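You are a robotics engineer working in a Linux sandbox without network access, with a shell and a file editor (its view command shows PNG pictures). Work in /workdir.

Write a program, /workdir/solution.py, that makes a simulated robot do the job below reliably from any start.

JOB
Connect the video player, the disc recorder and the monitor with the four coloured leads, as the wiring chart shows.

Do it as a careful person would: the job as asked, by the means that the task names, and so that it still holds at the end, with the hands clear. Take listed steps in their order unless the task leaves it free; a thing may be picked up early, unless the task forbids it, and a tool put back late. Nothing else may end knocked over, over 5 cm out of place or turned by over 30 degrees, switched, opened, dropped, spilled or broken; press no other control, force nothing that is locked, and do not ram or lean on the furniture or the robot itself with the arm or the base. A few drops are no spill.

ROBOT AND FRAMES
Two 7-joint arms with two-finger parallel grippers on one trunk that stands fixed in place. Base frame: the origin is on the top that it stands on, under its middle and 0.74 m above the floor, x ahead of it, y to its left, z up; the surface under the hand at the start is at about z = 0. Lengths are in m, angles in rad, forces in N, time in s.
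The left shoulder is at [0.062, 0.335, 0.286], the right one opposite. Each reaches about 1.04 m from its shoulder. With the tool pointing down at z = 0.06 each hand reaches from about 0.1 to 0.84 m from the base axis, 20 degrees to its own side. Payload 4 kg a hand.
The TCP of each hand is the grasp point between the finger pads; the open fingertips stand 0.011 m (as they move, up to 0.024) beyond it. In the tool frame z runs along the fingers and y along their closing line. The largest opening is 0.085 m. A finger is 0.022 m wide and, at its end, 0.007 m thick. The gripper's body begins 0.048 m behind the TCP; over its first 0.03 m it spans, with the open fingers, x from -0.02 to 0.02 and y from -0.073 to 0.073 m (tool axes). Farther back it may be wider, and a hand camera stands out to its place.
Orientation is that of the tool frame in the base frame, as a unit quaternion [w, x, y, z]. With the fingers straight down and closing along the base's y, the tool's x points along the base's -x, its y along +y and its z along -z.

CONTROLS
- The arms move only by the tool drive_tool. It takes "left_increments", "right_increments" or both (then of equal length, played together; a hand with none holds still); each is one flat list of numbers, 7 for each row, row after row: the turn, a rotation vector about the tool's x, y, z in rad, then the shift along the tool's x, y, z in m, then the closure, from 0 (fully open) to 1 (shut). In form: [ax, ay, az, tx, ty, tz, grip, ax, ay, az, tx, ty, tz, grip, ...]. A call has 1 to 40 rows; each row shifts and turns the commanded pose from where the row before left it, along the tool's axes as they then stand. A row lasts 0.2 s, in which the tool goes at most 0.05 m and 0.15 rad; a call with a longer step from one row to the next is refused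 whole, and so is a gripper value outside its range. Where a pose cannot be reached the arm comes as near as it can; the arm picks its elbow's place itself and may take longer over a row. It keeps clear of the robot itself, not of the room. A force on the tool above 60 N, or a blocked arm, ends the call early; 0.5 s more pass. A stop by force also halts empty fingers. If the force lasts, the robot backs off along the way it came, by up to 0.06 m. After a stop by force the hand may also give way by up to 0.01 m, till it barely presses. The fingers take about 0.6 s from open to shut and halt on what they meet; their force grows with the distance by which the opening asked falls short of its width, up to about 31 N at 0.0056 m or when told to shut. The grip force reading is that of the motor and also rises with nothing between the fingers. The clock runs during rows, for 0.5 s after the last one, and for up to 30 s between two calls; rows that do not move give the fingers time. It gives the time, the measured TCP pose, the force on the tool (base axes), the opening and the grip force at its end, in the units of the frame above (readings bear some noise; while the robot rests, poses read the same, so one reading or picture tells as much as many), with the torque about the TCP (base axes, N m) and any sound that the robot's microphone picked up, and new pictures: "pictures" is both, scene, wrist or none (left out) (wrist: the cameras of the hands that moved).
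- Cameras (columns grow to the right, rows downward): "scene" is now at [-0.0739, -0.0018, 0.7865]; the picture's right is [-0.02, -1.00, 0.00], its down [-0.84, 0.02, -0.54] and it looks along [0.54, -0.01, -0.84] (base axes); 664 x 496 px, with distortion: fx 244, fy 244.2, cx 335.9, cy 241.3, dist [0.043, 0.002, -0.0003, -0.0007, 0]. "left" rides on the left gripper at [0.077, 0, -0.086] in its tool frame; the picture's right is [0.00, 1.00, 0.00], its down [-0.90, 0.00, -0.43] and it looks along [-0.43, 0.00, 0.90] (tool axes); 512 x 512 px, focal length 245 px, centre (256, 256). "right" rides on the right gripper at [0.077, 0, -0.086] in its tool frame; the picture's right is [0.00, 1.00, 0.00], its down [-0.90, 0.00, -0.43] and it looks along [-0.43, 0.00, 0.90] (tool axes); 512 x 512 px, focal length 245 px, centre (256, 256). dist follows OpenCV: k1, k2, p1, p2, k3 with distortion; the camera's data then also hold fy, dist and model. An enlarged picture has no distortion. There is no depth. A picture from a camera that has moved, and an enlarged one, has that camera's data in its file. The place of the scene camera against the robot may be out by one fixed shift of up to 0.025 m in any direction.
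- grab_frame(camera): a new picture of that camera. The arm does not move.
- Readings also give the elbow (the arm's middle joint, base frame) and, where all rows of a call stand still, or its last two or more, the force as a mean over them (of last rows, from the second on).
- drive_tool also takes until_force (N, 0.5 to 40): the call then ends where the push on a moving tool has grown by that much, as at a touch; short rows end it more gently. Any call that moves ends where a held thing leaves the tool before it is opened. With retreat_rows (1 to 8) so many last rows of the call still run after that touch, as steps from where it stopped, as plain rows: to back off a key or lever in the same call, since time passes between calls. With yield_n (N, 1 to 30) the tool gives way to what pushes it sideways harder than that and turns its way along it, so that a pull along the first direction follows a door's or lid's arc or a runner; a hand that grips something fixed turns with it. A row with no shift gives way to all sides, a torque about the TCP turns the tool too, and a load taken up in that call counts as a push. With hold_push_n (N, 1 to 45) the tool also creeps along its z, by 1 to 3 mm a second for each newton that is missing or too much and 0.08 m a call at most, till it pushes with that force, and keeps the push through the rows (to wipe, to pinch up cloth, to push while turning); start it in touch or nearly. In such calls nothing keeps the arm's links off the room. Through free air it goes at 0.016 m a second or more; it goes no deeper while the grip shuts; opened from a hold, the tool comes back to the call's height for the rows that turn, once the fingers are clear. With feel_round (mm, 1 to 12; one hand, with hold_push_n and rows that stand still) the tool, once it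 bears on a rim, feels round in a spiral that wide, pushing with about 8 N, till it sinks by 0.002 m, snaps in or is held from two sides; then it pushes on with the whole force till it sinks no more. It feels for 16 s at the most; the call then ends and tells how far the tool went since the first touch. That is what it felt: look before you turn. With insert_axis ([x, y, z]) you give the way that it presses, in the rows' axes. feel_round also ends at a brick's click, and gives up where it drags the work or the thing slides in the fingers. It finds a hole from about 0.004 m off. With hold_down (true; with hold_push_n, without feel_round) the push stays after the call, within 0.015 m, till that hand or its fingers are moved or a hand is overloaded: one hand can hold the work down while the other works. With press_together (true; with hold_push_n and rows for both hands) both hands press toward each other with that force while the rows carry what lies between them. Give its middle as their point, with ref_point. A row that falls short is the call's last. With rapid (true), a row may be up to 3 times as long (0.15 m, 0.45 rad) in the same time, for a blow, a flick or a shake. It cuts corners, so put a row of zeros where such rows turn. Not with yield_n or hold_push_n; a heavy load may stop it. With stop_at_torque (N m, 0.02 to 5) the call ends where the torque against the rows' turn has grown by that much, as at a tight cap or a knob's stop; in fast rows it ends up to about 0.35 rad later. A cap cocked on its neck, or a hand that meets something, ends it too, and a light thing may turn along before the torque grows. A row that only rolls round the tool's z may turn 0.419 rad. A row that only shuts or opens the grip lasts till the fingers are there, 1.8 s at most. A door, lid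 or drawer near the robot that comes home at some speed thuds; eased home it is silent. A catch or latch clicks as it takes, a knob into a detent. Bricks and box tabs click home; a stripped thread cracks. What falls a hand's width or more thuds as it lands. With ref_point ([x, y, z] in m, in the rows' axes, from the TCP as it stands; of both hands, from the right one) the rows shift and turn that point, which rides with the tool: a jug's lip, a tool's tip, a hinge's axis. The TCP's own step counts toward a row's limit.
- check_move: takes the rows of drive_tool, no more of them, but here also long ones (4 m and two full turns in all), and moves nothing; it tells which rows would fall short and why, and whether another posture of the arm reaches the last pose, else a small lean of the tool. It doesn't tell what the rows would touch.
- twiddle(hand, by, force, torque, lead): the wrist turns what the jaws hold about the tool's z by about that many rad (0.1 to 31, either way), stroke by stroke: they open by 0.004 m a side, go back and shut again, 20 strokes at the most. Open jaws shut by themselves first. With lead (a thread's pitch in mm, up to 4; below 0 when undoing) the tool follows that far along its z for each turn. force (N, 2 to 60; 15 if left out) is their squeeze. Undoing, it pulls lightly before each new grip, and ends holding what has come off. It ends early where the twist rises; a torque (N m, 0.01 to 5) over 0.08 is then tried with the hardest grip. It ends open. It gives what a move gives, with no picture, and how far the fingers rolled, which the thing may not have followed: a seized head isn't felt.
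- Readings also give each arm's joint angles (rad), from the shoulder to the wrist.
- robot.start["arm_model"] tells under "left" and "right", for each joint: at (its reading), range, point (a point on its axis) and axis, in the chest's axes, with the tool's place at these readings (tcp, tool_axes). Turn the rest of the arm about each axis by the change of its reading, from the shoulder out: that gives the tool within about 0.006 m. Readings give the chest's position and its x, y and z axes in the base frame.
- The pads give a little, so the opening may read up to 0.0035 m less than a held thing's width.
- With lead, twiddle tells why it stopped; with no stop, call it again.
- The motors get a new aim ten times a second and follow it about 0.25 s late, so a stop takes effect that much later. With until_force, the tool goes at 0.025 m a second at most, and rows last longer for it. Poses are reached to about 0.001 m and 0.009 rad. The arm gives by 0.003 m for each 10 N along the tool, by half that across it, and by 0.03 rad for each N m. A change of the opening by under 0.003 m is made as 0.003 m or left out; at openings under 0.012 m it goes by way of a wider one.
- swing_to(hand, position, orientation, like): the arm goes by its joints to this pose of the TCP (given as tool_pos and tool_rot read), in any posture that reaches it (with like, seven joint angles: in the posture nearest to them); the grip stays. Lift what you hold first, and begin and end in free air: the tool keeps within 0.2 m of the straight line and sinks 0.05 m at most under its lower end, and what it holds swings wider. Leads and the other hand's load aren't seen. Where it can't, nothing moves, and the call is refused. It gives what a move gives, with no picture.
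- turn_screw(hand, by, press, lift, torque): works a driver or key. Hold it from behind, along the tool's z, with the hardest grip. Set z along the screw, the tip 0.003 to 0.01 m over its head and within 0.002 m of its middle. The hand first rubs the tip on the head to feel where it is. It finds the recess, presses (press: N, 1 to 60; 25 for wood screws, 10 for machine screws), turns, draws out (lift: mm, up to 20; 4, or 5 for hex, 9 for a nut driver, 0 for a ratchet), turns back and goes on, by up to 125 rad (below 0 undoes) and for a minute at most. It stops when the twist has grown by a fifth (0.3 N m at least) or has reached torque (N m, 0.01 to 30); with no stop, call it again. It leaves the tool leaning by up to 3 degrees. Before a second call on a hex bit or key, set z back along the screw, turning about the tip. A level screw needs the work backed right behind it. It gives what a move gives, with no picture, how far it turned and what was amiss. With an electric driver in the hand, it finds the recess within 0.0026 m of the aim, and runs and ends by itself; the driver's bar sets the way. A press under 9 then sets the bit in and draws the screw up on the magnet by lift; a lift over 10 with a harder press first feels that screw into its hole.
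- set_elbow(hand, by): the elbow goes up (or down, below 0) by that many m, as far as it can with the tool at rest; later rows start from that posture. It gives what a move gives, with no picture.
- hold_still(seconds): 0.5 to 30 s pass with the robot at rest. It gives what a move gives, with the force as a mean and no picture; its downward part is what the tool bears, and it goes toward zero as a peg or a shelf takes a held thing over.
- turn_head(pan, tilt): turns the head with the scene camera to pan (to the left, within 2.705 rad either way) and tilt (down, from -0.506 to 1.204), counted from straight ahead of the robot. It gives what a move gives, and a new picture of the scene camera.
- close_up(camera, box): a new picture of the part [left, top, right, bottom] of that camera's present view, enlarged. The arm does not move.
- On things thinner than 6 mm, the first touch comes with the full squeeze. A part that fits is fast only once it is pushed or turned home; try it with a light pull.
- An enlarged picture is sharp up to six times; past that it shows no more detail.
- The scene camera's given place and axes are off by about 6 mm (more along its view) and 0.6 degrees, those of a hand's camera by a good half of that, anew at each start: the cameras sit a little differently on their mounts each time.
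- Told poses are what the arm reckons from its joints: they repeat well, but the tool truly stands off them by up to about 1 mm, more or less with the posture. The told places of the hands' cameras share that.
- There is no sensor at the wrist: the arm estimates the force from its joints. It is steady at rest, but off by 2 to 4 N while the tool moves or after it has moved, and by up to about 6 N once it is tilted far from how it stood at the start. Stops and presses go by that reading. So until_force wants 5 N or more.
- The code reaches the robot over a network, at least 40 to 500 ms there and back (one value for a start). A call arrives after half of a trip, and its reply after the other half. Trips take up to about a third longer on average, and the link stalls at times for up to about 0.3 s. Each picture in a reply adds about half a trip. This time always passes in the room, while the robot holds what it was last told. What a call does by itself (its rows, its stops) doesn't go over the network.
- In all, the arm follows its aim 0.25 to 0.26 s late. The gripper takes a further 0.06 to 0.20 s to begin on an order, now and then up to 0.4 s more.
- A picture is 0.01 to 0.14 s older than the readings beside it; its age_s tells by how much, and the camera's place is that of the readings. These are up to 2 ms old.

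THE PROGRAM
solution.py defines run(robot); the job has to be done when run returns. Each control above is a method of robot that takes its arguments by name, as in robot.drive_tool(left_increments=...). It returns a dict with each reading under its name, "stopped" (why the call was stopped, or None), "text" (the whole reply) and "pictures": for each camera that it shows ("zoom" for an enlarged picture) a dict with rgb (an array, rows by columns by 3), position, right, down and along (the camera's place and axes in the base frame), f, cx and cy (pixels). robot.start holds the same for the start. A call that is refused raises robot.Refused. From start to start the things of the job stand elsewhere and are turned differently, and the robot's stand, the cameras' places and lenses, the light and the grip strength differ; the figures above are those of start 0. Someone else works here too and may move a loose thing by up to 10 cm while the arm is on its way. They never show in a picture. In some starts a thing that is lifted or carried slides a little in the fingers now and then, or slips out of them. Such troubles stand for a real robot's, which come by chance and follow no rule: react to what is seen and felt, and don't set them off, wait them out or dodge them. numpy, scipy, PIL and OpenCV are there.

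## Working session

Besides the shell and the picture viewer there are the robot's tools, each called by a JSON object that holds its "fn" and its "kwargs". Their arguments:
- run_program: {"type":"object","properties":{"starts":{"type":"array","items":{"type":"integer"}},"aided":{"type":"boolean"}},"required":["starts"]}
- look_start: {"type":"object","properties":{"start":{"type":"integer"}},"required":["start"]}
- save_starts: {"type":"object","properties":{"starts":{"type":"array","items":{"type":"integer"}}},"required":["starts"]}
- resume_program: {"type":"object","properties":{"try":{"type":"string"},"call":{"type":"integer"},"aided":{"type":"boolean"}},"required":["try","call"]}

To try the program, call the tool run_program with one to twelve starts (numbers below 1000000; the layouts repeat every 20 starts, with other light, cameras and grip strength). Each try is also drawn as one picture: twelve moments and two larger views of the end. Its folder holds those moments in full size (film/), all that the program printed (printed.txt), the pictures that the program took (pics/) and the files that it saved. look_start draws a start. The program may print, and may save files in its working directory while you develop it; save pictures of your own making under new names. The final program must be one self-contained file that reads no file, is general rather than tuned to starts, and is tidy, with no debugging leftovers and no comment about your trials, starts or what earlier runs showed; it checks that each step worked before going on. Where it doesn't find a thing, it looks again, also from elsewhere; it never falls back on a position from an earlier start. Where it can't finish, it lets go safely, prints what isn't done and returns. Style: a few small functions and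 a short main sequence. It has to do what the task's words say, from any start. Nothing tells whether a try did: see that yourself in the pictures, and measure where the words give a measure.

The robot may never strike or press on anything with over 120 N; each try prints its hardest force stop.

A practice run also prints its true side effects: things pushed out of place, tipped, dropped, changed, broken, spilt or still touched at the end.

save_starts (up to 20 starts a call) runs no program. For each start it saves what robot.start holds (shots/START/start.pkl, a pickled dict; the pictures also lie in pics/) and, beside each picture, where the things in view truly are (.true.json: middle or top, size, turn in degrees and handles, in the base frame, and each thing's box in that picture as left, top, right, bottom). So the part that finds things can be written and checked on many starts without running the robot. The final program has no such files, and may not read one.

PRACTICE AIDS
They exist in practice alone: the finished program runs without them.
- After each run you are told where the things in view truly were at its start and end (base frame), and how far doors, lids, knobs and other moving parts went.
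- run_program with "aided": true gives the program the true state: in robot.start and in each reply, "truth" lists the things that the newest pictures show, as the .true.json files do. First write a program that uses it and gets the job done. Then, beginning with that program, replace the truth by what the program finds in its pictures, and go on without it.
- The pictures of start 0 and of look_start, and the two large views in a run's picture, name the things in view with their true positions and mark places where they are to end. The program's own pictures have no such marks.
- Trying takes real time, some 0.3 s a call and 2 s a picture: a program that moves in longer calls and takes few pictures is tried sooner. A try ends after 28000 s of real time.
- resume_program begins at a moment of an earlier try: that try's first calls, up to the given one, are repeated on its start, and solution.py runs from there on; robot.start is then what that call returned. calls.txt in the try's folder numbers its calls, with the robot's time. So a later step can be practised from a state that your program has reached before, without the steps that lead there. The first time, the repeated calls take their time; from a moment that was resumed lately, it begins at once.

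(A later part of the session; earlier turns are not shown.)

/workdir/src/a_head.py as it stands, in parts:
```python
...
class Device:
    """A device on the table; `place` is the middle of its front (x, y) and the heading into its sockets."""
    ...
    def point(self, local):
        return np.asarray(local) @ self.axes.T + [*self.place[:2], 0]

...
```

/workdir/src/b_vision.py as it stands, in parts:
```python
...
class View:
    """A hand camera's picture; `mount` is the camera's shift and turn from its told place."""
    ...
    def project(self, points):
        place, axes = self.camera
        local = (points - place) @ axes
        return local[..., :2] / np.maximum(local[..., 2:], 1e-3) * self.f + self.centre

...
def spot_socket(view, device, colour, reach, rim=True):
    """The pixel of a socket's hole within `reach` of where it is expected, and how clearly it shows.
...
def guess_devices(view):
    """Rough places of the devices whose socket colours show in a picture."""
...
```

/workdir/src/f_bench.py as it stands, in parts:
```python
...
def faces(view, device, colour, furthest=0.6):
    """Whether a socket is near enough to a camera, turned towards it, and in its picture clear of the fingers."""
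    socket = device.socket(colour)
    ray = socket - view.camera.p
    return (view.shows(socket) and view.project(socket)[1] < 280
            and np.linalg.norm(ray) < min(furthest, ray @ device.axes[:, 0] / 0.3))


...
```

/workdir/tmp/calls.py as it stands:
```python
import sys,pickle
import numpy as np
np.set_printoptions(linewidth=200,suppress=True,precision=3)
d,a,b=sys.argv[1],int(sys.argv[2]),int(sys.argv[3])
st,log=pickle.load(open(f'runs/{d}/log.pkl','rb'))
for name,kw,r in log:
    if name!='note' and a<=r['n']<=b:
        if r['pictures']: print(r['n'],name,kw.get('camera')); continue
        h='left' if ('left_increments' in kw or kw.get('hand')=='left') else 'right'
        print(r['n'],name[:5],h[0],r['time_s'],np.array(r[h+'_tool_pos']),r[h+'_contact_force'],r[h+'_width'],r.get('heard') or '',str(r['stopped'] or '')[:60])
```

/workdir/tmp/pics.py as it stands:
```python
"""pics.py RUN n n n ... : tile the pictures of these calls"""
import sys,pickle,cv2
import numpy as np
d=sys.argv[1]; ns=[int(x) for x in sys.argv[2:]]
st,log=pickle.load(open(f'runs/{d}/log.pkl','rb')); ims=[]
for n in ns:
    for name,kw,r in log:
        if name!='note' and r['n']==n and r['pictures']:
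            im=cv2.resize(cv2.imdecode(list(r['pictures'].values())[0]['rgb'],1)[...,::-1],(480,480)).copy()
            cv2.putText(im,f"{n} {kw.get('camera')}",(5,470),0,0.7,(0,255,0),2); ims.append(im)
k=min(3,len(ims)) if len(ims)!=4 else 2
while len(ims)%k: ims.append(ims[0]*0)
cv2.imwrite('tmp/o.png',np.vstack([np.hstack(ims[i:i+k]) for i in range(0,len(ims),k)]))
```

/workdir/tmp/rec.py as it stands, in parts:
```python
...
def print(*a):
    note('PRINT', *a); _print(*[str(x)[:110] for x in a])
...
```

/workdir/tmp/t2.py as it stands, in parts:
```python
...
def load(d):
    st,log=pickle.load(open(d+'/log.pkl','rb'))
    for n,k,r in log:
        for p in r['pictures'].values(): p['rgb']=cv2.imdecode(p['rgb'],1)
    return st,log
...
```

```bash
cd /workdir; python - <<'E'
import pickle,numpy as np
np.set_printoptions(linewidth=200,suppress=True,precision=2)
R=pickle.load(open('tmp/swings.pkl','rb')); A=np.array([x[2:] for x in R],float)
ok=(A[:,2]<0.15)&(A[:,7]==0)
for lo in np.arange(0,3,0.3):
    m=ok&(A[:,0]>lo)&(A[:,0]<=lo+0.3)
    if m.sum(): print(round(lo,1),m.sum(),np.percentile(A[m,1]-3*A[m,0],[0,10,50,90,100]))
for x,a in zip(R,A):
    if a[2]<0.17 and not a[7] and a[1]-3*a[0]>1.6: print(x[0],x[1],a)
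print('neg room',[(x[0][4:],x[1],round(x[6],3)) for x in R if x[6]<0.005])
E
python tmp/calls.py 027_start29 219 238 | cut -c1-150
```

```text
0.0 48 [0.6  0.67 0.82 1.36 2.7 ]
0.3 262 [0.37 0.55 0.8  1.99 5.47]
0.6 434 [0.18 0.44 0.74 3.9  9.47]
0.9 314 [ 0.16  0.35  0.83  4.67 15.09]
1.2 254 [ 0.07  0.19  0.6   3.54 27.6 ]
1.5 64 [-0.06  0.09  0.66  4.77  6.33]
1.8 18 [-0.12 -0.04  0.85  3.77  4.23]
2.1 12 [0.5  0.51 0.67 6.09 7.46]
2.4 8 [0.46 0.48 0.56 5.52 6.25]
2.7 8 [0.44 0.46 0.52 2.82 7.23]
019_start33 22 [0.8  7.5  0.06 0.   0.06 0.03 0.35 0.  ]
019_start33 52 [0.81 8.6  0.06 0.   0.06 0.03 0.35 0.  ]
019_start33 67 [0.77 9.2  0.06 0.   0.06 0.04 0.35 0.  ]
019_start33 82 [1.7  9.4  0.04 0.   0.06 0.06 0.26 0.  ]
019_start33 91 [0.53 3.7  0.02 0.   0.06 0.04 0.27 0.  ]
019_start33 108 [1.19 8.1  0.15 0.   0.04 0.   0.65 0.  ]
019_start33 137 [ 0.94 17.9   0.05  0.    0.06  0.04  0.35  0.  ]
019_start33 152 [ 1.99 10.2   0.04  0.    0.06  0.05  0.31  0.  ]
019_start33 177 [0.95 6.8  0.05 0.   0.06 0.03 0.35 0.  ]
019_start33 203 [0.38 6.6  0.02 0.   0.06 0.03 0.18 0.  ]
019_start33 214 [0.38 3.4  0.01 0.   0.06 0.04 0.18 0.  ]
019_start33 231 [ 0.96 13.4   0.05  0.    0.06  0.03  0.35  0.  ]
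019_start33 246 [ 0.78 11.8   0.06  0.    0.06  0.04  0.35  0.  ]
019_start33 261 [1.21 9.6  0.11 0.   0.06 0.01 0.53 0.  ]
019_start33 270 [0.66 4.3  0.04 0.   0.06 0.02 0.35 0.  ]
019_start33 287 [0.95 8.7  0.05 0.   0.06 0.04 0.35 0.  ]
019_start33 298 [0.82 4.2  0.03 0.   0.05 0.08 0.28 0.  ]
019_start33 314 [0.78 9.8  0.06 0.   0.06 0.03 0.35 0.  ]
019_start33 329 [0.8  7.1  0.06 0.   0.06 0.03 0.35 0.  ]
019_start33 340 [0.51 3.8  0.02 0.   0.06 0.02 0.23 0.  ]
019_start35 31 [1.25 9.7  0.03 0.   0.06 0.02 0.3  0.  ]
019_start35 40 [1.87 7.3  0.06 0.   0.03 0.03 0.49 0.  ]
019_start35 56 [1.24 9.   0.03 0.   0.06 0.02 0.27 0.  ]
019_start35 80 [1.27 9.   0.04 0.   0.06 0.07 0.26 0.  ]
019_start35 105 [ 1.44 10.5   0.03  0.    0.06  0.06  0.26  0.  ]
019_start35 130 [0.95 8.7  0.05 0.   0.06 0.03 0.35 0.  ]
019_start35 159 [ 0.94 10.3   0.05  0.    0.06  0.03  0.35  0.  ]
019_start35 174 [0.91 7.9  0.04 0.   0.04 0.04 0.31 0.  ]
019_start35 183 [0.79 4.2  0.04 0.   0.06 0.02 0.29 0.  ]
019_start35 208 [1.52 6.4  0.07 0.   0.05 0.02 0.56 0.  ]
019_start35 219 [0.55 3.8  0.01 0.   0.05 0.04 0.28 0.  ]
019_start35 225 [ 1.79 10.2   0.05  0.    0.05  0.02  0.32  0.  ]
019_start35 233 [0.75 5.2  0.01 0.01 0.05 0.04 0.12 0.  ]
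027_start20 23 [ 0.95 10.    0.05  0.    0.06  0.04  0.35  0.  ]
027_start20 38 [1.88 9.4  0.05 0.   0.06 0.03 0.32 0.  ]
027_start20 47 [0.55 3.4  0.02 0.   0.06 0.05 0.25 0.  ]
027_start20 64 [1.04 9.9  0.04 0.   0.03 0.01 0.36 0.  ]
027_start20 77 [1.19 7.   0.04 0.   0.06 0.01 0.29 0.  ]
027_start20 86 [0.53 3.6  0.02 0.   0.06 0.03 0.27 0.  ]
027_start20 103 [1.05 6.7  0.04 0.   0.02 0.02 0.3  0.  ]
027_start20 113 [0.74 4.1  0.03 0.   0.06 0.02 0.31 0.  ]
027_start20 130 [0.94 5.1  0.05 0.   0.06 0.03 0.35 0.  ]
027_start20 157 [1.43 8.5  0.04 0.   0.06 0.06 0.26 0.  ]
027_start20 166 [0.83 4.4  0.04 0.   0.06 0.01 0.36 0.  ]
027_start20 183 [0.96 6.2  0.04 0.   0.06 0.01 0.29 0.  ]
027_start20 192 [0.88 4.9  0.02 0.   0.06 0.03 0.31 0.  ]
027_start20 208 [ 1.59 10.6   0.04  0.    0.06  0.07  0.32  0.  ]
027_start20 213 [0.77 6.9  0.06 0.   0.06 0.03 0.35 0.  ]
027_start20 220 [0.99 8.4  0.05 0.   0.06 0.07 0.34 0.  ]
027_start20 233 [1.44 9.8  0.07 0.   0.06 0.02 0.42 0.  ]
027_start20 246 [1.59 7.5  0.1  0.   0.06 0.01 0.49 0.  ]
027_start20 255 [0.54 3.8  0.02 0.   0.06 0.03 0.28 0.  ]
027_start20 272 [ 1.79 11.7   0.05  0.    0.06  0.03  0.36  0.  ]
027_start20 285 [1.01 6.4  0.05 0.   0.06 0.05 0.27 0.  ]
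027_start20 294 [1.38 5.9  0.09 0.   0.03 0.01 0.58 0.  ]
027_start20 311 [0.75 4.9  0.   0.   0.06 0.03 0.08 0.  ]
027_start20 327 [0.77 4.9  0.   0.   0.06 0.04 0.08 0.  ]
027_start20 335 [0.87 6.3  0.07 0.   0.06 0.01 0.4  0.  ]
027_start20 343 [0.76 5.   0.   0.   0.06 0.03 0.08 0.  ]
027_start20 351 [0.71 6.3  0.07 0.   0.06 0.   0.4  0.  ]
027_start20 359 [0.76 5.1  0.   0.   0.06 0.04 0.08 0.  ]
027_start20 367 [0.77 6.7  0.06 0.   0.06 0.   0.39 0.  ]
027_start20 375 [0.75 5.2  0.   0.   0.06 0.03 0.08 0.  ]
027_start20 383 [0.75 6.6  0.06 0.   0.06 0.02 0.39 0.  ]
027_start20 391 [0.77 5.3  0.   0.   0.06 0.03 0.08 0.  ]
027_start20 399 [0.71 7.1  0.07 0.   0.06 0.02 0.4  0.  ]
027_start20 407 [0.76 5.1  0.   0.   0.06 0.03 0.08 0.  ]
027_start20 415 [0.83 6.3  0.07 0.   0.06 0.01 0.3  0.  ]
027_start20 429 [1.01 6.6  0.04 0.   0.06 0.04 0.29 0.  ]
027_start20 438 [1.49 6.2  0.07 0.   0.05 0.03 0.57 0.  ]
027_start20 463 [0.75 5.7  0.   0.   0.06 0.03 0.08 0.  ]
027_start20 471 [0.9  6.6  0.06 0.   0.   0.02 0.33 0.  ]
027_start20 479 [0.75 5.5  0.   0.   0.06 0.04 0.08 0.  ]
027_start20 487 [0.87 8.8  0.06 0.   0.03 0.02 0.31 0.  ]
027_start20 501 [0.83 6.8  0.05 0.   0.03 0.04 0.31 0.  ]
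027_start20 508 [0.92 7.1  0.04 0.   0.03 0.04 0.3  0.  ]
027_start20 515 [0.94 7.2  0.05 0.   0.06 0.03 0.35 0.  ]
027_start20 530 [0.79 5.5  0.06 0.   0.06 0.03 0.35 0.  ]
027_start20 556 [0.79 5.8  0.06 0.   0.06 0.03 0.35 0.  ]
027_start20 584 [0.79 7.4  0.06 0.   0.06 0.03 0.35 0.  ]
027_start20 599 [0.79 5.5  0.06 0.   0.06 0.04 0.35 0.  ]
027_start20 625 [ 3.   14.4   0.05  0.    0.06  0.01  0.27  0.  ]
027_start20 638 [0.78 5.5  0.06 0.   0.06 0.03 0.35 0.  ]
027_start20 648 [1.61 6.6  0.13 0.   0.03 0.01 0.64 0.  ]
027_start20 664 [0.79 5.6  0.06 0.   0.06 0.03 0.35 0.  ]
027_start20 674 [1.61 6.6  0.13 0.   0.03 0.   0.64 0.  ]
027_start20 690 [0.78 7.5  0.06 0.   0.06 0.03 0.35 0.  ]
027_start20 705 [0.79 5.4  0.06 0.   0.06 0.04 0.35 0.  ]
027_start20 715 [1.61 6.7  0.13 0.   0.03 0.01 0.64 0.  ]
027_start20 731 [0.79 7.5  0.06 0.   0.06 0.03 0.35 0.  ]
027_start20 746 [0.79 5.5  0.06 0.   0.06 0.03 0.35 0.  ]
027_start20 756 [1.62 6.6  0.13 0.   0.03 0.01 0.64 0.  ]
027_start20 772 [0.8  5.4  0.06 0.   0.06 0.03 0.35 0.  ]
027_start20 782 [1.62 6.8  0.13 0.   0.03 0.01 0.64 0.  ]
027_start20 798 [0.79 7.5  0.06 0.   0.06 0.03 0.35 0.  ]
027_start20 813 [0.79 5.9  0.06 0.   0.06 0.03 0.35 0.  ]
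027_start20 823 [1.36 5.9  0.12 0.   0.03 0.03 0.63 0.  ]
027_start20 839 [0.78 5.7  0.06 0.   0.06 0.03 0.35 0.  ]
027_start20 849 [1.36 6.   0.12 0.   0.03 0.04 0.63 0.  ]
027_start20 865 [0.8  7.6  0.06 0.   0.06 0.03 0.35 0.  ]
027_start20 880 [0.79 5.6  0.06 0.   0.06 0.03 0.35 0.  ]
027_start20 890 [1.35 6.   0.12 0.   0.03 0.04 0.63 0.  ]
027_start21 7 [1.06 5.3  0.03 0.   1.   0.   0.29 0.  ]
027_start21 23 [ 1.72 10.7   0.03  0.    0.06  0.01  0.25  0.  ]
027_start21 32 [1.25 5.4  0.07 0.   0.02 0.02 0.55 0.  ]
027_start21 48 [0.9  9.8  0.03 0.   0.03 0.04 0.3  0.  ]
027_start21 61 [0.93 7.   0.04 0.   0.06 0.01 0.3  0.  ]
027_start21 70 [0.64 4.4  0.02 0.   0.06 0.01 0.25 0.  ]
027_start21 86 [1.18 7.5  0.03 0.   0.04 0.03 0.28 0.  ]
027_start21 95 [0.78 4.6  0.03 0.   0.06 0.01 0.35 0.  ]
027_start21 112 [1.19 6.9  0.04 0.   0.04 0.   0.28 0.  ]
027_start21 121 [1.43 5.9  0.1  0.   0.02 0.01 0.65 0.  ]
027_start21 137 [ 1.55 10.7   0.05  0.    0.04  0.04  0.4   0.  ]
027_start21 150 [1.24 6.7  0.16 0.   0.06 0.02 0.66 0.  ]
027_start21 161 [1.31 5.7  0.06 0.   0.05 0.08 0.43 0.  ]
027_start21 177 [0.92 6.4  0.04 0.   0.06 0.01 0.3  0.  ]
027_start21 186 [0.54 4.1  0.02 0.   0.06 0.   0.25 0.  ]
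027_start21 211 [1.4  6.5  0.06 0.   0.05 0.03 0.52 0.  ]
027_start21 222 [0.55 3.7  0.02 0.   0.05 0.06 0.25 0.  ]
027_start21 227 [1.07 5.9  0.09 0.   0.06 0.01 0.45 0.  ]
027_start21 236 [0.3  3.6  0.01 0.   0.06 0.01 0.13 0.  ]
027_start22 23 [1.27 8.7  0.03 0.   0.06 0.06 0.27 0.  ]
027_start22 32 [0.78 4.5  0.03 0.   0.06 0.02 0.34 0.  ]
027_start22 48 [0.94 6.5  0.04 0.   0.06 0.03 0.27 0.  ]
027_start22 57 [1.39 5.9  0.06 0.   0.05 0.04 0.52 0.  ]
027_start22 72 [0.83 7.2  0.04 0.   0.04 0.02 0.29 0.  ]
027_start22 85 [ 1.2  10.1   0.08  0.    0.02  0.04  0.47  0.  ]
027_start22 98 [1.04 6.3  0.06 0.   0.04 0.03 0.38 0.  ]
027_start22 107 [0.67 4.2  0.02 0.   0.06 0.01 0.26 0.  ]
027_start22 124 [1.27 7.4  0.03 0.   0.06 0.07 0.28 0.  ]
027_start22 133 [0.55 3.8  0.02 0.   0.06 0.   0.24 0.  ]
027_start22 149 [1.13 6.5  0.13 0.   0.06 0.01 0.55 0.  ]
027_start22 158 [0.38 3.5  0.   0.   0.06 0.01 0.21 0.  ]
027_start22 175 [0.95 5.3  0.05 0.   0.06 0.03 0.35 0.  ]
027_start22 186 [0.91 4.6  0.07 0.   0.05 0.03 0.43 0.  ]
027_start22 202 [1.55 7.7  0.11 0.   0.06 0.01 0.49 0.  ]
027_start22 211 [1.31 5.7  0.08 0.   0.02 0.02 0.58 0.  ]
027_start22 227 [1.04 6.9  0.04 0.   0.06 0.03 0.28 0.  ]
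027_start22 236 [0.52 3.8  0.01 0.   0.06 0.02 0.27 0.  ]
027_start23 21 [1.04 7.6  0.05 0.   0.06 0.03 0.34 0.  ]
027_start23 32 [1.51 6.5  0.11 0.   0.05 0.01 0.58 0.  ]
027_start23 56 [0.67 4.2  0.03 0.   0.06 0.   0.21 0.  ]
027_start23 74 [1.18 7.6  0.03 0.   0.04 0.08 0.28 0.  ]
027_start23 83 [0.64 4.1  0.03 0.   0.06 0.02 0.23 0.  ]
027_start23 100 [0.8  6.2  0.06 0.   0.06 0.03 0.35 0.  ]
027_start23 109 [0.71 3.9  0.03 0.   0.04 0.05 0.19 0.  ]
027_start23 114 [1.07 5.3  0.09 0.   0.05 0.04 0.53 0.  ]
027_start23 129 [0.92 5.9  0.05 0.   0.06 0.03 0.35 0.  ]
027_start23 139 [1.48 6.5  0.07 0.   0.05 0.07 0.48 0.  ]
027_start23 154 [1.46 7.8  0.09 0.   0.06 0.   0.48 0.  ]
027_start23 163 [0.8  4.7  0.04 0.   0.06 0.01 0.18 0.  ]
027_start23 180 [1.16 6.3  0.16 0.   0.06 0.01 0.66 0.  ]
027_start23 191 [0.76 4.5  0.07 0.   0.05 0.01 0.5  0.  ]
027_start23 207 [1.27 7.2  0.12 0.   0.05 0.01 0.57 0.  ]
027_start23 216 [0.7  4.4  0.03 0.   0.06 0.04 0.29 0.  ]
027_start24 21 [0.79 6.9  0.06 0.   0.06 0.03 0.35 0.  ]
027_start24 47 [1.54 7.6  0.03 0.   0.06 0.07 0.26 0.  ]
027_start24 72 [0.93 5.6  0.05 0.   0.06 0.03 0.35 0.  ]
027_start24 104 [0.89 5.8  0.07 0.   0.03 0.01 0.38 0.  ]
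027_start24 113 [0.54 3.6  0.01 0.   0.06 0.03 0.16 0.  ]
027_start24 129 [1.62 7.8  0.03 0.   0.06 0.06 0.26 0.  ]
027_start24 138 [1.03 4.7  0.05 0.   0.05 0.06 0.4  0.  ]
027_start24 153 [1.17 6.5  0.11 0.   0.06 0.02 0.54 0.  ]
027_start24 162 [0.47 3.5  0.01 0.   0.06 0.09 0.24 0.  ]
027_start24 179 [1.21 6.   0.17 0.   0.06 0.02 0.65 0.  ]
027_start24 205 [1.46 7.2  0.12 0.   0.06 0.01 0.52 0.  ]
027_start25 7 [1.09 5.5  0.03 0.   1.   0.03 0.3  0.  ]
027_start25 23 [ 0.95 10.4   0.05  0.    0.06  0.03  0.35  0.  ]
027_start25 38 [0.88 7.5  0.04 0.   0.06 0.02 0.28 0.  ]
027_start25 47 [1.21 5.3  0.08 0.   0.05 0.02 0.53 0.  ]
027_start25 62 [1.01 7.2  0.05 0.   0.03 0.04 0.33 0.  ]
027_start25 71 [0.67 4.   0.03 0.   0.06 0.01 0.26 0.  ]
027_start25 88 [1.08 8.1  0.03 0.   0.05 0.05 0.27 0.  ]
027_start25 97 [0.75 4.5  0.02 0.   0.06 0.   0.3  0.  ]
027_start25 113 [1.35 8.6  0.03 0.   0.06 0.08 0.27 0.  ]
027_start25 122 [1.41 6.   0.08 0.   0.03 0.02 0.58 0.  ]
027_start25 137 [0.91 7.   0.05 0.   0.06 0.03 0.32 0.  ]
027_start25 146 [0.53 3.9  0.01 0.   0.06 0.05 0.21 0.  ]
027_start25 162 [1.23 7.5  0.16 0.   0.06 0.01 0.59 0.  ]
027_start25 188 [0.93 5.5  0.05 0.   0.06 0.03 0.35 0.  ]
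027_start25 223 [1.4  6.1  0.07 0.   0.05 0.03 0.53 0.  ]
027_start26 7 [1.08 5.   0.03 0.   1.   0.03 0.31 0.  ]
027_start26 23 [1.24 9.2  0.03 0.   0.06 0.08 0.26 0.  ]
027_start26 47 [0.95 9.   0.05 0.   0.06 0.03 0.35 0.  ]
027_start26 60 [0.78 7.6  0.06 0.   0.06 0.03 0.35 0.  ]
027_start26 75 [0.87 7.   0.04 0.   0.06 0.03 0.28 0.  ]
027_start26 84 [0.87 4.8  0.02 0.   0.06 0.02 0.31 0.  ]
027_start26 100 [1.14 7.9  0.05 0.   0.06 0.05 0.37 0.  ]
027_start26 109 [0.52 3.9  0.01 0.   0.06 0.03 0.27 0.  ]
027_start26 126 [1.63 9.1  0.03 0.   0.06 0.06 0.26 0.  ]
027_start26 151 [1.29 7.3  0.13 0.   0.05 0.01 0.64 0.  ]
027_start26 162 [1.03 5.   0.08 0.   0.05 0.01 0.48 0.  ]
027_start26 178 [ 2.07 10.    0.04  0.    0.06  0.01  0.32  0.  ]
027_start26 188 [0.55 4.3  0.03 0.   0.06 0.04 0.32 0.  ]
027_start26 205 [1.23 7.7  0.03 0.   0.05 0.02 0.29 0.  ]
027_start26 214 [0.57 4.1  0.01 0.   0.06 0.04 0.26 0.  ]
027_start26 231 [0.85 6.4  0.04 0.   0.04 0.04 0.3  0.  ]
027_start26 240 [1.35 6.2  0.06 0.   0.05 0.02 0.51 0.  ]
027_start27 23 [1.73 9.8  0.02 0.   0.06 0.02 0.27 0.  ]
027_start27 32 [1.35 6.   0.08 0.   0.03 0.02 0.56 0.  ]
027_start27 47 [0.95 8.2  0.05 0.   0.06 0.03 0.35 0.  ]
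027_start27 62 [1.25 7.7  0.04 0.   0.05 0.08 0.3  0.  ]
027_start27 71 [0.68 4.   0.03 0.   0.06 0.01 0.24 0.  ]
027_start27 88 [1.18 7.1  0.12 0.   0.06 0.01 0.57 0.  ]
027_start27 113 [1.12 5.9  0.17 0.   0.01 0.02 0.72 0.  ]
027_start27 124 [0.81 4.1  0.07 0.   0.05 0.06 0.46 0.  ]
027_start27 140 [0.89 6.2  0.04 0.   0.05 0.01 0.3  0.  ]
027_start27 149 [1.36 6.   0.06 0.   0.05 0.04 0.5  0.  ]
027_start27 164 [0.91 6.6  0.03 0.   0.06 0.02 0.27 0.  ]
027_start27 173 [0.87 4.8  0.04 0.   0.06 0.02 0.34 0.  ]
027_start27 189 [1.03 6.4  0.06 0.   0.02 0.01 0.4  0.  ]
027_start27 198 [0.65 4.4  0.02 0.   0.06 0.04 0.23 0.  ]
027_start27 214 [1.16 7.1  0.03 0.   0.06 0.03 0.26 0.  ]
027_start27 223 [1.23 5.8  0.07 0.   0.02 0.03 0.53 0.  ]
027_start28 24 [0.79 6.8  0.06 0.   0.06 0.03 0.35 0.  ]
027_start28 51 [0.96 8.8  0.05 0.   0.06 0.03 0.35 0.  ]
027_start28 66 [0.8  4.8  0.06 0.   0.06 0.03 0.35 0.  ]
027_start28 92 [0.94 5.5  0.05 0.   0.06 0.03 0.35 0.  ]
027_start28 102 [1.46 6.2  0.07 0.   0.05 0.08 0.49 0.  ]
027_start28 117 [0.77 5.2  0.06 0.   0.06 0.04 0.35 0.  ]
027_start28 127 [0.56 3.6  0.02 0.   0.06 0.02 0.23 0.  ]
027_start28 145 [2.05 9.4  0.04 0.   0.06 0.02 0.31 0.  ]
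027_start28 154 [0.5  3.9  0.01 0.   0.06 0.03 0.24 0.  ]
027_start28 171 [1.21 6.7  0.11 0.   0.06 0.01 0.51 0.  ]
027_start28 180 [0.51 3.4  0.01 0.   0.06 0.03 0.24 0.  ]
027_start28 197 [0.95 6.2  0.05 0.   0.06 0.03 0.35 0.  ]
027_start28 212 [1.05 8.4  0.06 0.   0.06 0.04 0.42 0.  ]
027_start28 217 [1.85 7.8  0.06 0.   0.04 0.02 0.34 0.  ]
027_start28 226 [0.63 3.9  0.02 0.   0.06 0.05 0.3  0.  ]
027_start28 243 [1.29 8.6  0.07 0.   0.06 0.01 0.44 0.  ]
027_start28 257 [0.93 5.6  0.07 0.   0.05 0.01 0.37 0.  ]
027_start28 266 [0.72 4.3  0.03 0.   0.06 0.02 0.25 0.  ]
027_start29 24 [ 1.38 10.8   0.05  0.    0.06  0.01  0.35  0.  ]
027_start29 39 [1.8  8.9  0.06 0.   0.06 0.03 0.38 0.  ]
027_start29 48 [0.6  3.9  0.02 0.   0.06 0.07 0.19 0.  ]
027_start29 65 [1.37 7.2  0.05 0.   0.06 0.02 0.34 0.  ]
027_start29 92 [0.94 5.9  0.05 0.   0.06 0.04 0.35 0.  ]
027_start29 102 [1.4  6.2  0.06 0.   0.05 0.04 0.45 0.  ]
027_start29 117 [0.53 4.8  0.02 0.   0.06 0.03 0.18 0.  ]
027_start29 128 [0.72 4.   0.02 0.   0.06 0.01 0.25 0.  ]
027_start29 144 [1.06 6.7  0.06 0.   0.05 0.01 0.36 0.  ]
027_start29 154 [0.67 4.3  0.03 0.   0.06 0.01 0.19 0.  ]
027_start29 171 [ 2.34 10.3   0.05  0.    0.02  0.01  0.35  0.  ]
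027_start29 180 [0.69 4.4  0.03 0.   0.06 0.03 0.26 0.  ]
027_start29 197 [2.17 8.9  0.06 0.   0.06 0.02 0.37 0.  ]
027_start29 222 [ 0.94 10.1   0.05  0.    0.06  0.03  0.35  0.  ]
027_start29 237 [ 1.43 31.9   0.02  0.    0.06  0.01  0.21  0.  ]
027_start29 243 [ 1.65 10.5   0.03  0.    0.06  0.01  0.23  0.  ]
027_start29 261 [0.95 7.8  0.05 0.   0.06 0.03 0.35 0.  ]
027_start29 276 [0.79 5.5  0.06 0.   0.06 0.03 0.35 0.  ]
027_start29 294 [0.7  6.   0.03 0.   0.06 0.03 0.25 0.  ]
027_start29 311 [0.79 8.1  0.06 0.   0.06 0.03 0.35 0.  ]
027_start29 324 [0.78 7.5  0.06 0.   0.06 0.03 0.35 0.  ]
027_start29 340 [0.78 9.9  0.06 0.   0.06 0.03 0.35 0.  ]
027_start29 355 [0.79 5.6  0.06 0.   0.06 0.03 0.35 0.  ]
027_start29 363 [ 3.08 16.8   0.05  0.    0.06  0.03  0.37  0.  ]
027_start29 368 [ 2.75 15.5   0.07  0.    0.06  0.03  0.38  0.  ]
027_start29 373 [ 1.63 11.1   0.12  0.    0.03  0.01  0.6   0.  ]
027_start29 395 [0.79 4.1  0.04 0.   0.05 0.03 0.25 0.  ]
027_start29 408 [1.1  8.7  0.05 0.   0.06 0.07 0.28 0.  ]
027_start29 413 [0.95 8.8  0.05 0.   0.06 0.03 0.35 0.  ]
027_start29 428 [1.19 8.3  0.13 0.   0.03 0.01 0.57 0.  ]
027_start29 438 [1.04 5.   0.08 0.   0.05 0.04 0.51 0.  ]
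027_start29 453 [1.16 8.1  0.13 0.   0.02 0.01 0.57 0.  ]
027_start29 478 [1.08 8.4  0.04 0.   0.06 0.05 0.28 0.  ]
027_start29 483 [0.78 8.5  0.06 0.   0.06 0.03 0.35 0.  ]
027_start29 498 [ 2.63 13.1   0.07  0.    0.06  0.01  0.45  0.  ]
027_start29 512 [ 1.38 11.5   0.1   0.    0.06  0.    0.54  0.  ]
027_start29 517 [ 2.25 14.2   0.07  0.    0.06  0.01  0.42  0.  ]
027_start29 530 [1.38 9.   0.06 0.   0.04 0.01 0.34 0.  ]
027_start29 539 [0.6  4.   0.03 0.   0.06 0.03 0.24 0.  ]
027_start29 553 [1.3  8.   0.06 0.   0.03 0.01 0.35 0.  ]
027_start29 562 [0.56 3.9  0.02 0.   0.06 0.07 0.29 0.  ]
027_start29 576 [ 3.06 14.8   0.06  0.    0.06  0.02  0.43  0.  ]
027_start29 589 [1.07 7.2  0.13 0.   0.03 0.02 0.56 0.  ]
027_start29 599 [1.04 5.   0.08 0.   0.05 0.04 0.51 0.  ]
027_start29 614 [1.07 7.1  0.12 0.   0.03 0.01 0.56 0.  ]
027_start29 624 [1.04 4.9  0.08 0.   0.05 0.04 0.51 0.  ]
027_start29 643 [0.94 8.5  0.05 0.   0.06 0.03 0.35 0.  ]
027_start29 658 [1.14 7.8  0.11 0.   0.02 0.02 0.49 0.  ]
027_start29 668 [1.02 4.8  0.08 0.   0.05 0.02 0.51 0.  ]
027_start29 683 [ 0.78 10.2   0.06  0.    0.06  0.03  0.35  0.  ]
027_start29 698 [1.06 7.4  0.11 0.   0.02 0.03 0.49 0.  ]
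027_start29 707 [0.79 4.2  0.04 0.   0.05 0.04 0.25 0.  ]
027_start29 720 [ 2.25 12.9   0.07  0.    0.06  0.01  0.42  0.  ]
027_start29 733 [ 2.45 13.6   0.07  0.    0.06  0.    0.44  0.  ]
027_start30 7 [1.06 5.5  0.03 0.   1.   0.01 0.32 0.  ]
027_start30 23 [ 2.27 12.3   0.03  0.    0.06  0.01  0.25  0.  ]
027_start30 32 [1.35 6.4  0.06 0.   0.05 0.04 0.52 0.  ]
027_start30 47 [1.16 7.9  0.04 0.   0.04 0.01 0.29 0.  ]
027_start30 56 [0.52 4.1  0.01 0.   0.06 0.03 0.27 0.  ]
027_start30 73 [ 1.19 10.3   0.12  0.    0.06  0.01  0.59  0.  ]
027_start30 87 [0.88 7.   0.05 0.   0.06 0.05 0.29 0.  ]
027_start30 96 [0.87 5.2  0.02 0.   0.06 0.03 0.31 0.  ]
027_start30 112 [1.   7.3  0.05 0.   0.03 0.04 0.35 0.  ]
027_start30 121 [0.57 4.2  0.02 0.   0.06 0.02 0.26 0.  ]
027_start30 138 [1.29 8.3  0.03 0.   0.06 0.08 0.27 0.  ]
027_start30 147 [0.73 4.8  0.03 0.   0.06 0.02 0.31 0.  ]
027_start30 164 [0.96 6.3  0.05 0.   0.06 0.03 0.35 0.  ]
027_start30 175 [1.06 5.2  0.08 0.   0.05 0.01 0.48 0.  ]
027_start30 204 [1.23 6.1  0.08 0.   0.05 0.03 0.54 0.  ]
027_start30 215 [0.56 3.6  0.02 0.   0.04 0.07 0.25 0.  ]
027_start30 221 [0.79 6.   0.06 0.   0.06 0.03 0.35 0.  ]
027_start30 232 [1.29 5.8  0.14 0.   0.02 0.01 0.68 0.  ]
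027_start30 248 [0.95 6.1  0.05 0.   0.06 0.03 0.35 0.  ]
027_start30 259 [1.43 6.3  0.07 0.   0.05 0.06 0.47 0.  ]
027_start30 279 [0.79 5.5  0.06 0.   0.06 0.03 0.35 0.  ]
027_start30 288 [0.19 2.6  0.01 0.   0.01 0.01 0.2  0.  ]
027_start30 289 [0.25 2.5  0.01 0.   0.03 0.01 0.15 0.  ]
027_start30 291 [1.42 6.3  0.07 0.   0.05 0.07 0.47 0.  ]
027_start30 312 [1.05 7.9  0.06 0.   0.06 0.01 0.35 0.  ]
027_start30 318 [1.12 7.5  0.06 0.   0.06 0.04 0.38 0.  ]
027_start30 330 [0.78 7.6  0.06 0.   0.06 0.03 0.35 0.  ]
027_start30 345 [0.8  5.7  0.06 0.   0.06 0.03 0.35 0.  ]
027_start30 356 [1.43 6.2  0.07 0.   0.05 0.06 0.47 0.  ]
027_start30 377 [0.79 7.2  0.06 0.   0.06 0.03 0.35 0.  ]
027_start30 392 [0.79 8.2  0.06 0.   0.06 0.03 0.35 0.  ]
027_start30 407 [0.79 6.9  0.06 0.   0.06 0.03 0.35 0.  ]
027_start30 422 [1.24 8.1  0.11 0.   0.06 0.04 0.51 0.  ]
027_start30 435 [1.62 6.6  0.1  0.   0.05 0.   0.62 0.  ]
027_start30 454 [0.79 7.2  0.06 0.   0.06 0.03 0.35 0.  ]
027_start30 469 [0.8  6.9  0.06 0.   0.06 0.03 0.35 0.  ]
027_start30 484 [0.79 7.1  0.06 0.   0.06 0.03 0.35 0.  ]
027_start30 499 [0.8  7.2  0.06 0.   0.06 0.03 0.35 0.  ]
027_start30 514 [0.79 7.3  0.06 0.   0.06 0.03 0.35 0.  ]
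027_start30 529 [0.92 6.8  0.05 0.   0.02 0.03 0.34 0.  ]
027_start30 539 [0.67 4.5  0.02 0.   0.06 0.04 0.27 0.  ]
027_start30 559 [ 1.2  10.7   0.09  0.    0.06  0.04  0.52  0.  ]
027_start30 572 [0.92 7.   0.04 0.   0.06 0.02 0.31 0.  ]
027_start30 581 [1.22 6.   0.06 0.   0.05 0.04 0.48 0.  ]
027_start30 596 [0.93 7.2  0.05 0.   0.06 0.04 0.35 0.  ]
027_start30 626 [1.11 7.2  0.06 0.   0.06 0.04 0.4  0.  ]
027_start30 634 [0.83 4.6  0.08 0.   0.03 0.11 0.48 0.  ]
027_start30 639 [0.58 4.4  0.01 0.   0.06 0.01 0.26 0.  ]
027_start30 659 [0.94 7.6  0.05 0.   0.06 0.04 0.35 0.  ]
027_start30 674 [0.79 8.4  0.06 0.   0.06 0.03 0.35 0.  ]
027_start30 689 [0.94 7.5  0.05 0.   0.02 0.03 0.34 0.  ]
027_start30 699 [0.65 4.8  0.03 0.   0.06 0.05 0.27 0.  ]
027_start30 719 [ 1.25 10.7   0.09  0.    0.05  0.01  0.53  0.  ]
027_start30 732 [0.95 7.4  0.05 0.   0.06 0.01 0.31 0.  ]
027_start30 741 [1.26 6.2  0.06 0.   0.05 0.05 0.48 0.  ]
027_start30 756 [0.95 8.1  0.05 0.   0.06 0.03 0.35 0.  ]
027_start30 771 [0.79 7.3  0.06 0.   0.06 0.03 0.35 0.  ]
027_start30 786 [0.95 7.6  0.05 0.   0.05 0.03 0.32 0.  ]
027_start30 795 [0.65 4.9  0.03 0.   0.06 0.05 0.27 0.  ]
027_start30 811 [0.95 7.4  0.05 0.   0.06 0.03 0.35 0.  ]
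027_start30 826 [0.79 5.6  0.06 0.   0.06 0.03 0.35 0.  ]
027_start30 836 [1.05 5.3  0.08 0.   0.05 0.01 0.48 0.  ]
027_start30 856 [0.95 8.   0.05 0.   0.06 0.03 0.35 0.  ]
027_start30 872 [0.79 5.4  0.06 0.   0.06 0.03 0.35 0.  ]
027_start30 881 [0.37 3.   0.01 0.01 0.05 0.06 0.09 0.  ]
027_start30 884 [1.43 6.   0.07 0.   0.05 0.07 0.47 0.  ]
027_start30 904 [0.78 7.7  0.06 0.   0.06 0.03 0.35 0.  ]
027_start30 919 [0.78 7.3  0.06 0.   0.06 0.04 0.35 0.  ]
027_start32 7 [1.1  5.6  0.03 0.   1.   0.08 0.29 0.  ]
027_start32 23 [1.24 9.6  0.03 0.   0.06 0.07 0.27 0.  ]
027_start32 32 [0.8  4.9  0.03 0.   0.06 0.02 0.35 0.  ]
027_start32 49 [1.07 7.7  0.04 0.   0.05 0.03 0.28 0.  ]
027_start32 58 [1.45 6.2  0.11 0.   0.02 0.01 0.66 0.  ]
027_start32 74 [1.41 8.8  0.03 0.   0.06 0.07 0.27 0.  ]
027_start32 83 [0.53 4.2  0.01 0.   0.06 0.05 0.21 0.  ]
027_start32 99 [1.11 7.8  0.03 0.   0.04 0.   0.3  0.  ]
027_start32 108 [0.65 4.7  0.02 0.   0.06 0.02 0.25 0.  ]
027_start32 124 [1.45 8.7  0.03 0.   0.06 0.08 0.25 0.  ]
027_start32 133 [1.28 5.7  0.08 0.   0.02 0.01 0.56 0.  ]
027_start32 149 [1.25 8.3  0.04 0.   0.05 0.07 0.33 0.  ]
027_start32 175 [0.94 5.9  0.05 0.   0.06 0.03 0.35 0.  ]
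027_start32 186 [1.   5.2  0.08 0.   0.05 0.01 0.47 0.  ]
027_start32 211 [1.39 6.9  0.07 0.   0.05 0.03 0.53 0.  ]
027_start32 222 [0.57 3.9  0.02 0.   0.04 0.05 0.26 0.  ]
neg room [('start33', 296, np.float64(0.004)), ('start20', 471, np.float64(0.004)), ('start20', 473, np.float64(0.004)), ('start25', 83, np.float64(0.004)), ('start25', 234, np.float64(-0.021)), ('start26', 226, np.float64(0.004)), ('start29', 307, np.float64(0.002)), ('start29', 405, np.float64(-0.007)), ('start29', 450, np.float64(-0.007)), ('start29', 475, np.float64(-0.008)), ('start29', 550, np.float64(-0.003)), ('start29', 573, np.float64(-0.008)), ('start29', 611, np.float64(-0.005)), ('start29', 636, np.float64(-0.006)), ('start29', 679, np.float64(-0.0)), ('start29', 680, np.float64(-0.006)), ('start29', 716, np.float64(0.001)), ('start29', 717, np.float64(-0.005)), ('start32', 159, np.float64(-0.011)), ('start32', 171, np.float64(-0.001))]
219 swing l 453.7 [0.255 0.269 0.342] [0.7, -0.2, 2.7] 0.0221  
220 grab_frame left
221 grab_frame right
222 swing l 463.8 [0.247 0.58  0.434] [0.0, -1.4, 0.6] 0.0221  
223 swing r 469.2 [0.241 0.083 0.105] [-0.3, -1.5, -0.2] 0.0216  
224 close_up right
225 drive r 470.8 [0.246 0.085 0.045] [0.7, -0.6, -0.4] 0.0216  
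226 drive r 472.7 [0.245 0.085 0.025] [-0.4, -0.6, 0.8] 0.0203  
227 drive r 474.0 [0.245 0.085 0.025] [-0.8, 0.0, 0.6] 0.0032  
228 drive r 474.8 [0.244 0.086 0.051] [0.2, 0.0, -0.9] 0.0032  
229 drive r 477.3 [ 0.259 -0.007  0.063] [14.9, 25.6, 0.1] 0.0035  
230 drive r 479.3 [ 0.254 -0.015  0.032] [5.2, 8.3, 0.7] 0.0032  stopped in row 4 (right hand): the arm was blocked; the comm
231 drive r 481.8 [ 0.257 -0.01   0.035] [-0.2, -0.7, 0.3] 0.0221  
232 drive r 483.3 [ 0.249 -0.015  0.108] [7.2, 3.6, -5.6] 0.0232  
233 swing r 488.1 [ 0.253 -0.261  0.328] [4.7, 28.7, -37.8] 0.0248  
234 swing l 490.9 [0.256 0.269 0.342] [-1.3, -0.3, 0.9] 0.0221  
235 grab_frame left
236 grab_frame right
237 swing r 522.8 [ 0.273 -0.448  0.264] [0.4, 0.8, -1.3] 0.0221 pop, thud 
238 swing r 525.9 [ 0.329 -0.406  0.148] [-1.9, -0.2, 1.5] 0.0221  stopped (right hand): the force on the tool passed its limit
```

```bash
cd /workdir; python tmp/pics.py 027_start29 220 221 224 235 236 241 && echo ok
```

```text
ok
```

View /workdir/tmp/o.png

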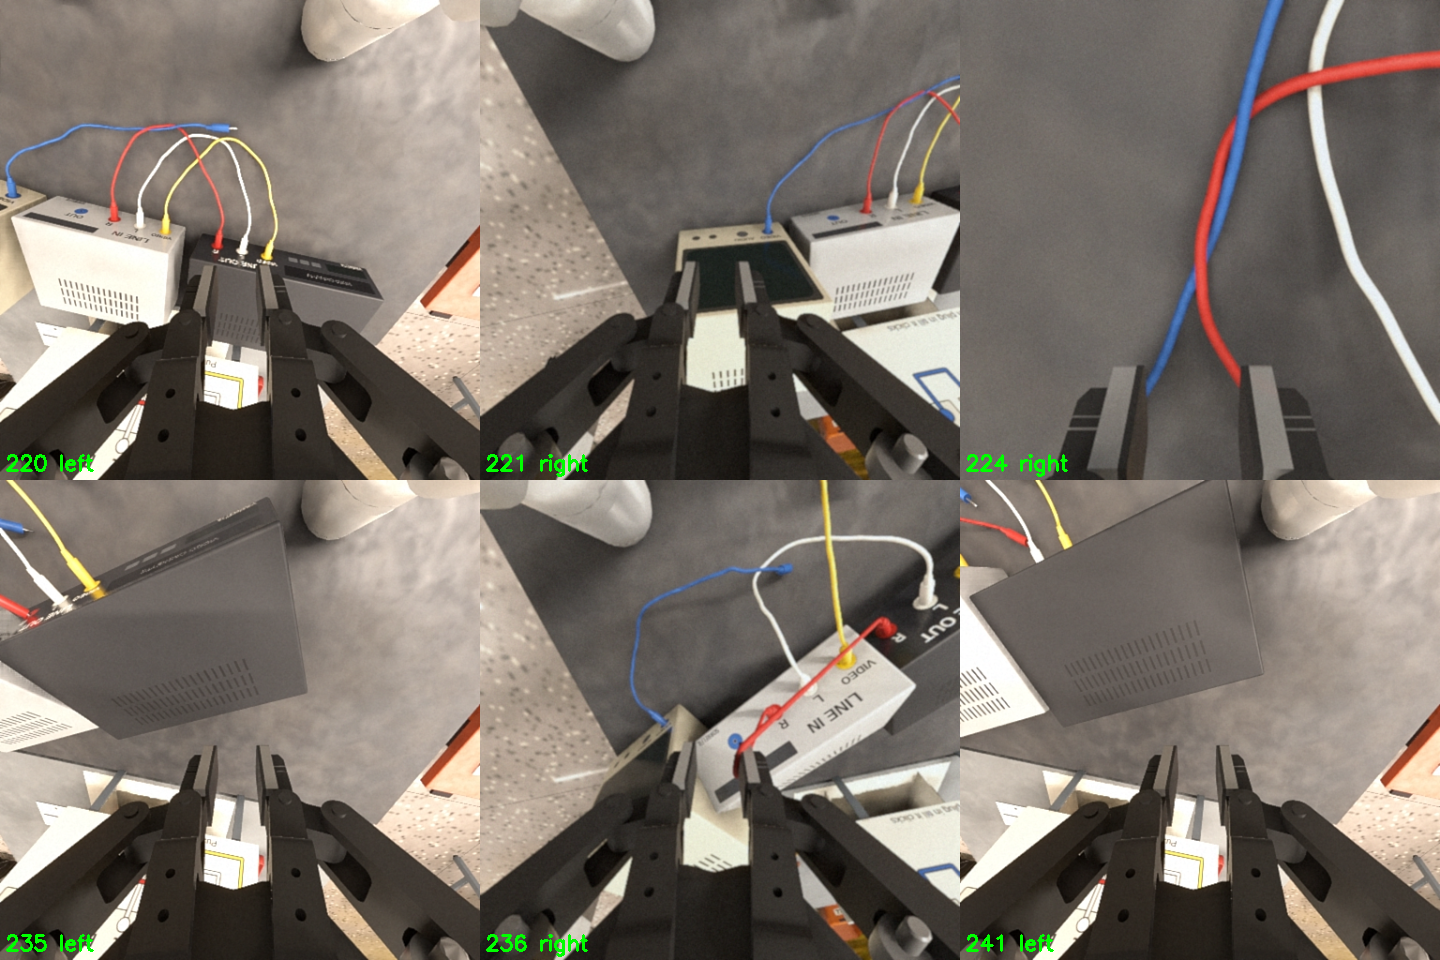

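```bash
cd /workdir; python - <<'E'
import sys; sys.argv=['x']
exec(open('tmp/t2.py').read().split("if __name__")[0])
np.set_printoptions(precision=3)
st,log=load('runs/027_start30')
ims=[]
dev=Device('monitor',[0.4616,-0.3415,-0.105]); bad=Device('monitor',[0.487,-0.340,0.25])
for n,k,r in log:
    if n=='grab_frame' and r['n']<=22 and k['camera']=='right':
        v=View(r['pictures']['right'],'right',np.zeros(6))
        g=guess_devices(v).get('monitor')
        print(r['n'],g and (round(g[0],2),g[1].place),[ (faces(v,dev,c,0.42) if 'faces' in globals() else None, round(float(spot_socket(v,dev,c,0.01)[1]),2)) for c in ('blue','grey')])
        c=v.project(dev.point([0,0,0.06])).astype(int); x0,y0=np.clip(c-90,0,512-180)
        ims.append(cv2.resize(r['pictures']['right']['rgb'][y0:y0+180,x0:x0+180,::-1],(400,400),interpolation=cv2.INTER_CUBIC))
cv2.imwrite('tmp/o.png',np.hstack(ims[:4]))
E
```

```text
6 (np.float32(0.3), array([ 0.486, -0.335,  0.25 ])) [(None, 0.74), (None, 0.0)]
15 (np.float32(0.64), array([ 0.462, -0.336, -0.11 ])) [(None, 0.92), (None, 1.24)]
17 (np.float32(0.67), array([ 0.463, -0.336, -0.05 ])) [(None, 1.09), (None, 1.52)]
19 (np.float32(0.42), array([ 0.468, -0.339,  0.01 ])) [(None, 1.29), (None, 1.52)]
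22 (np.float32(0.31), array([ 0.486, -0.335,  0.25 ])) [(None, 0.69), (None, 0.0)]
```

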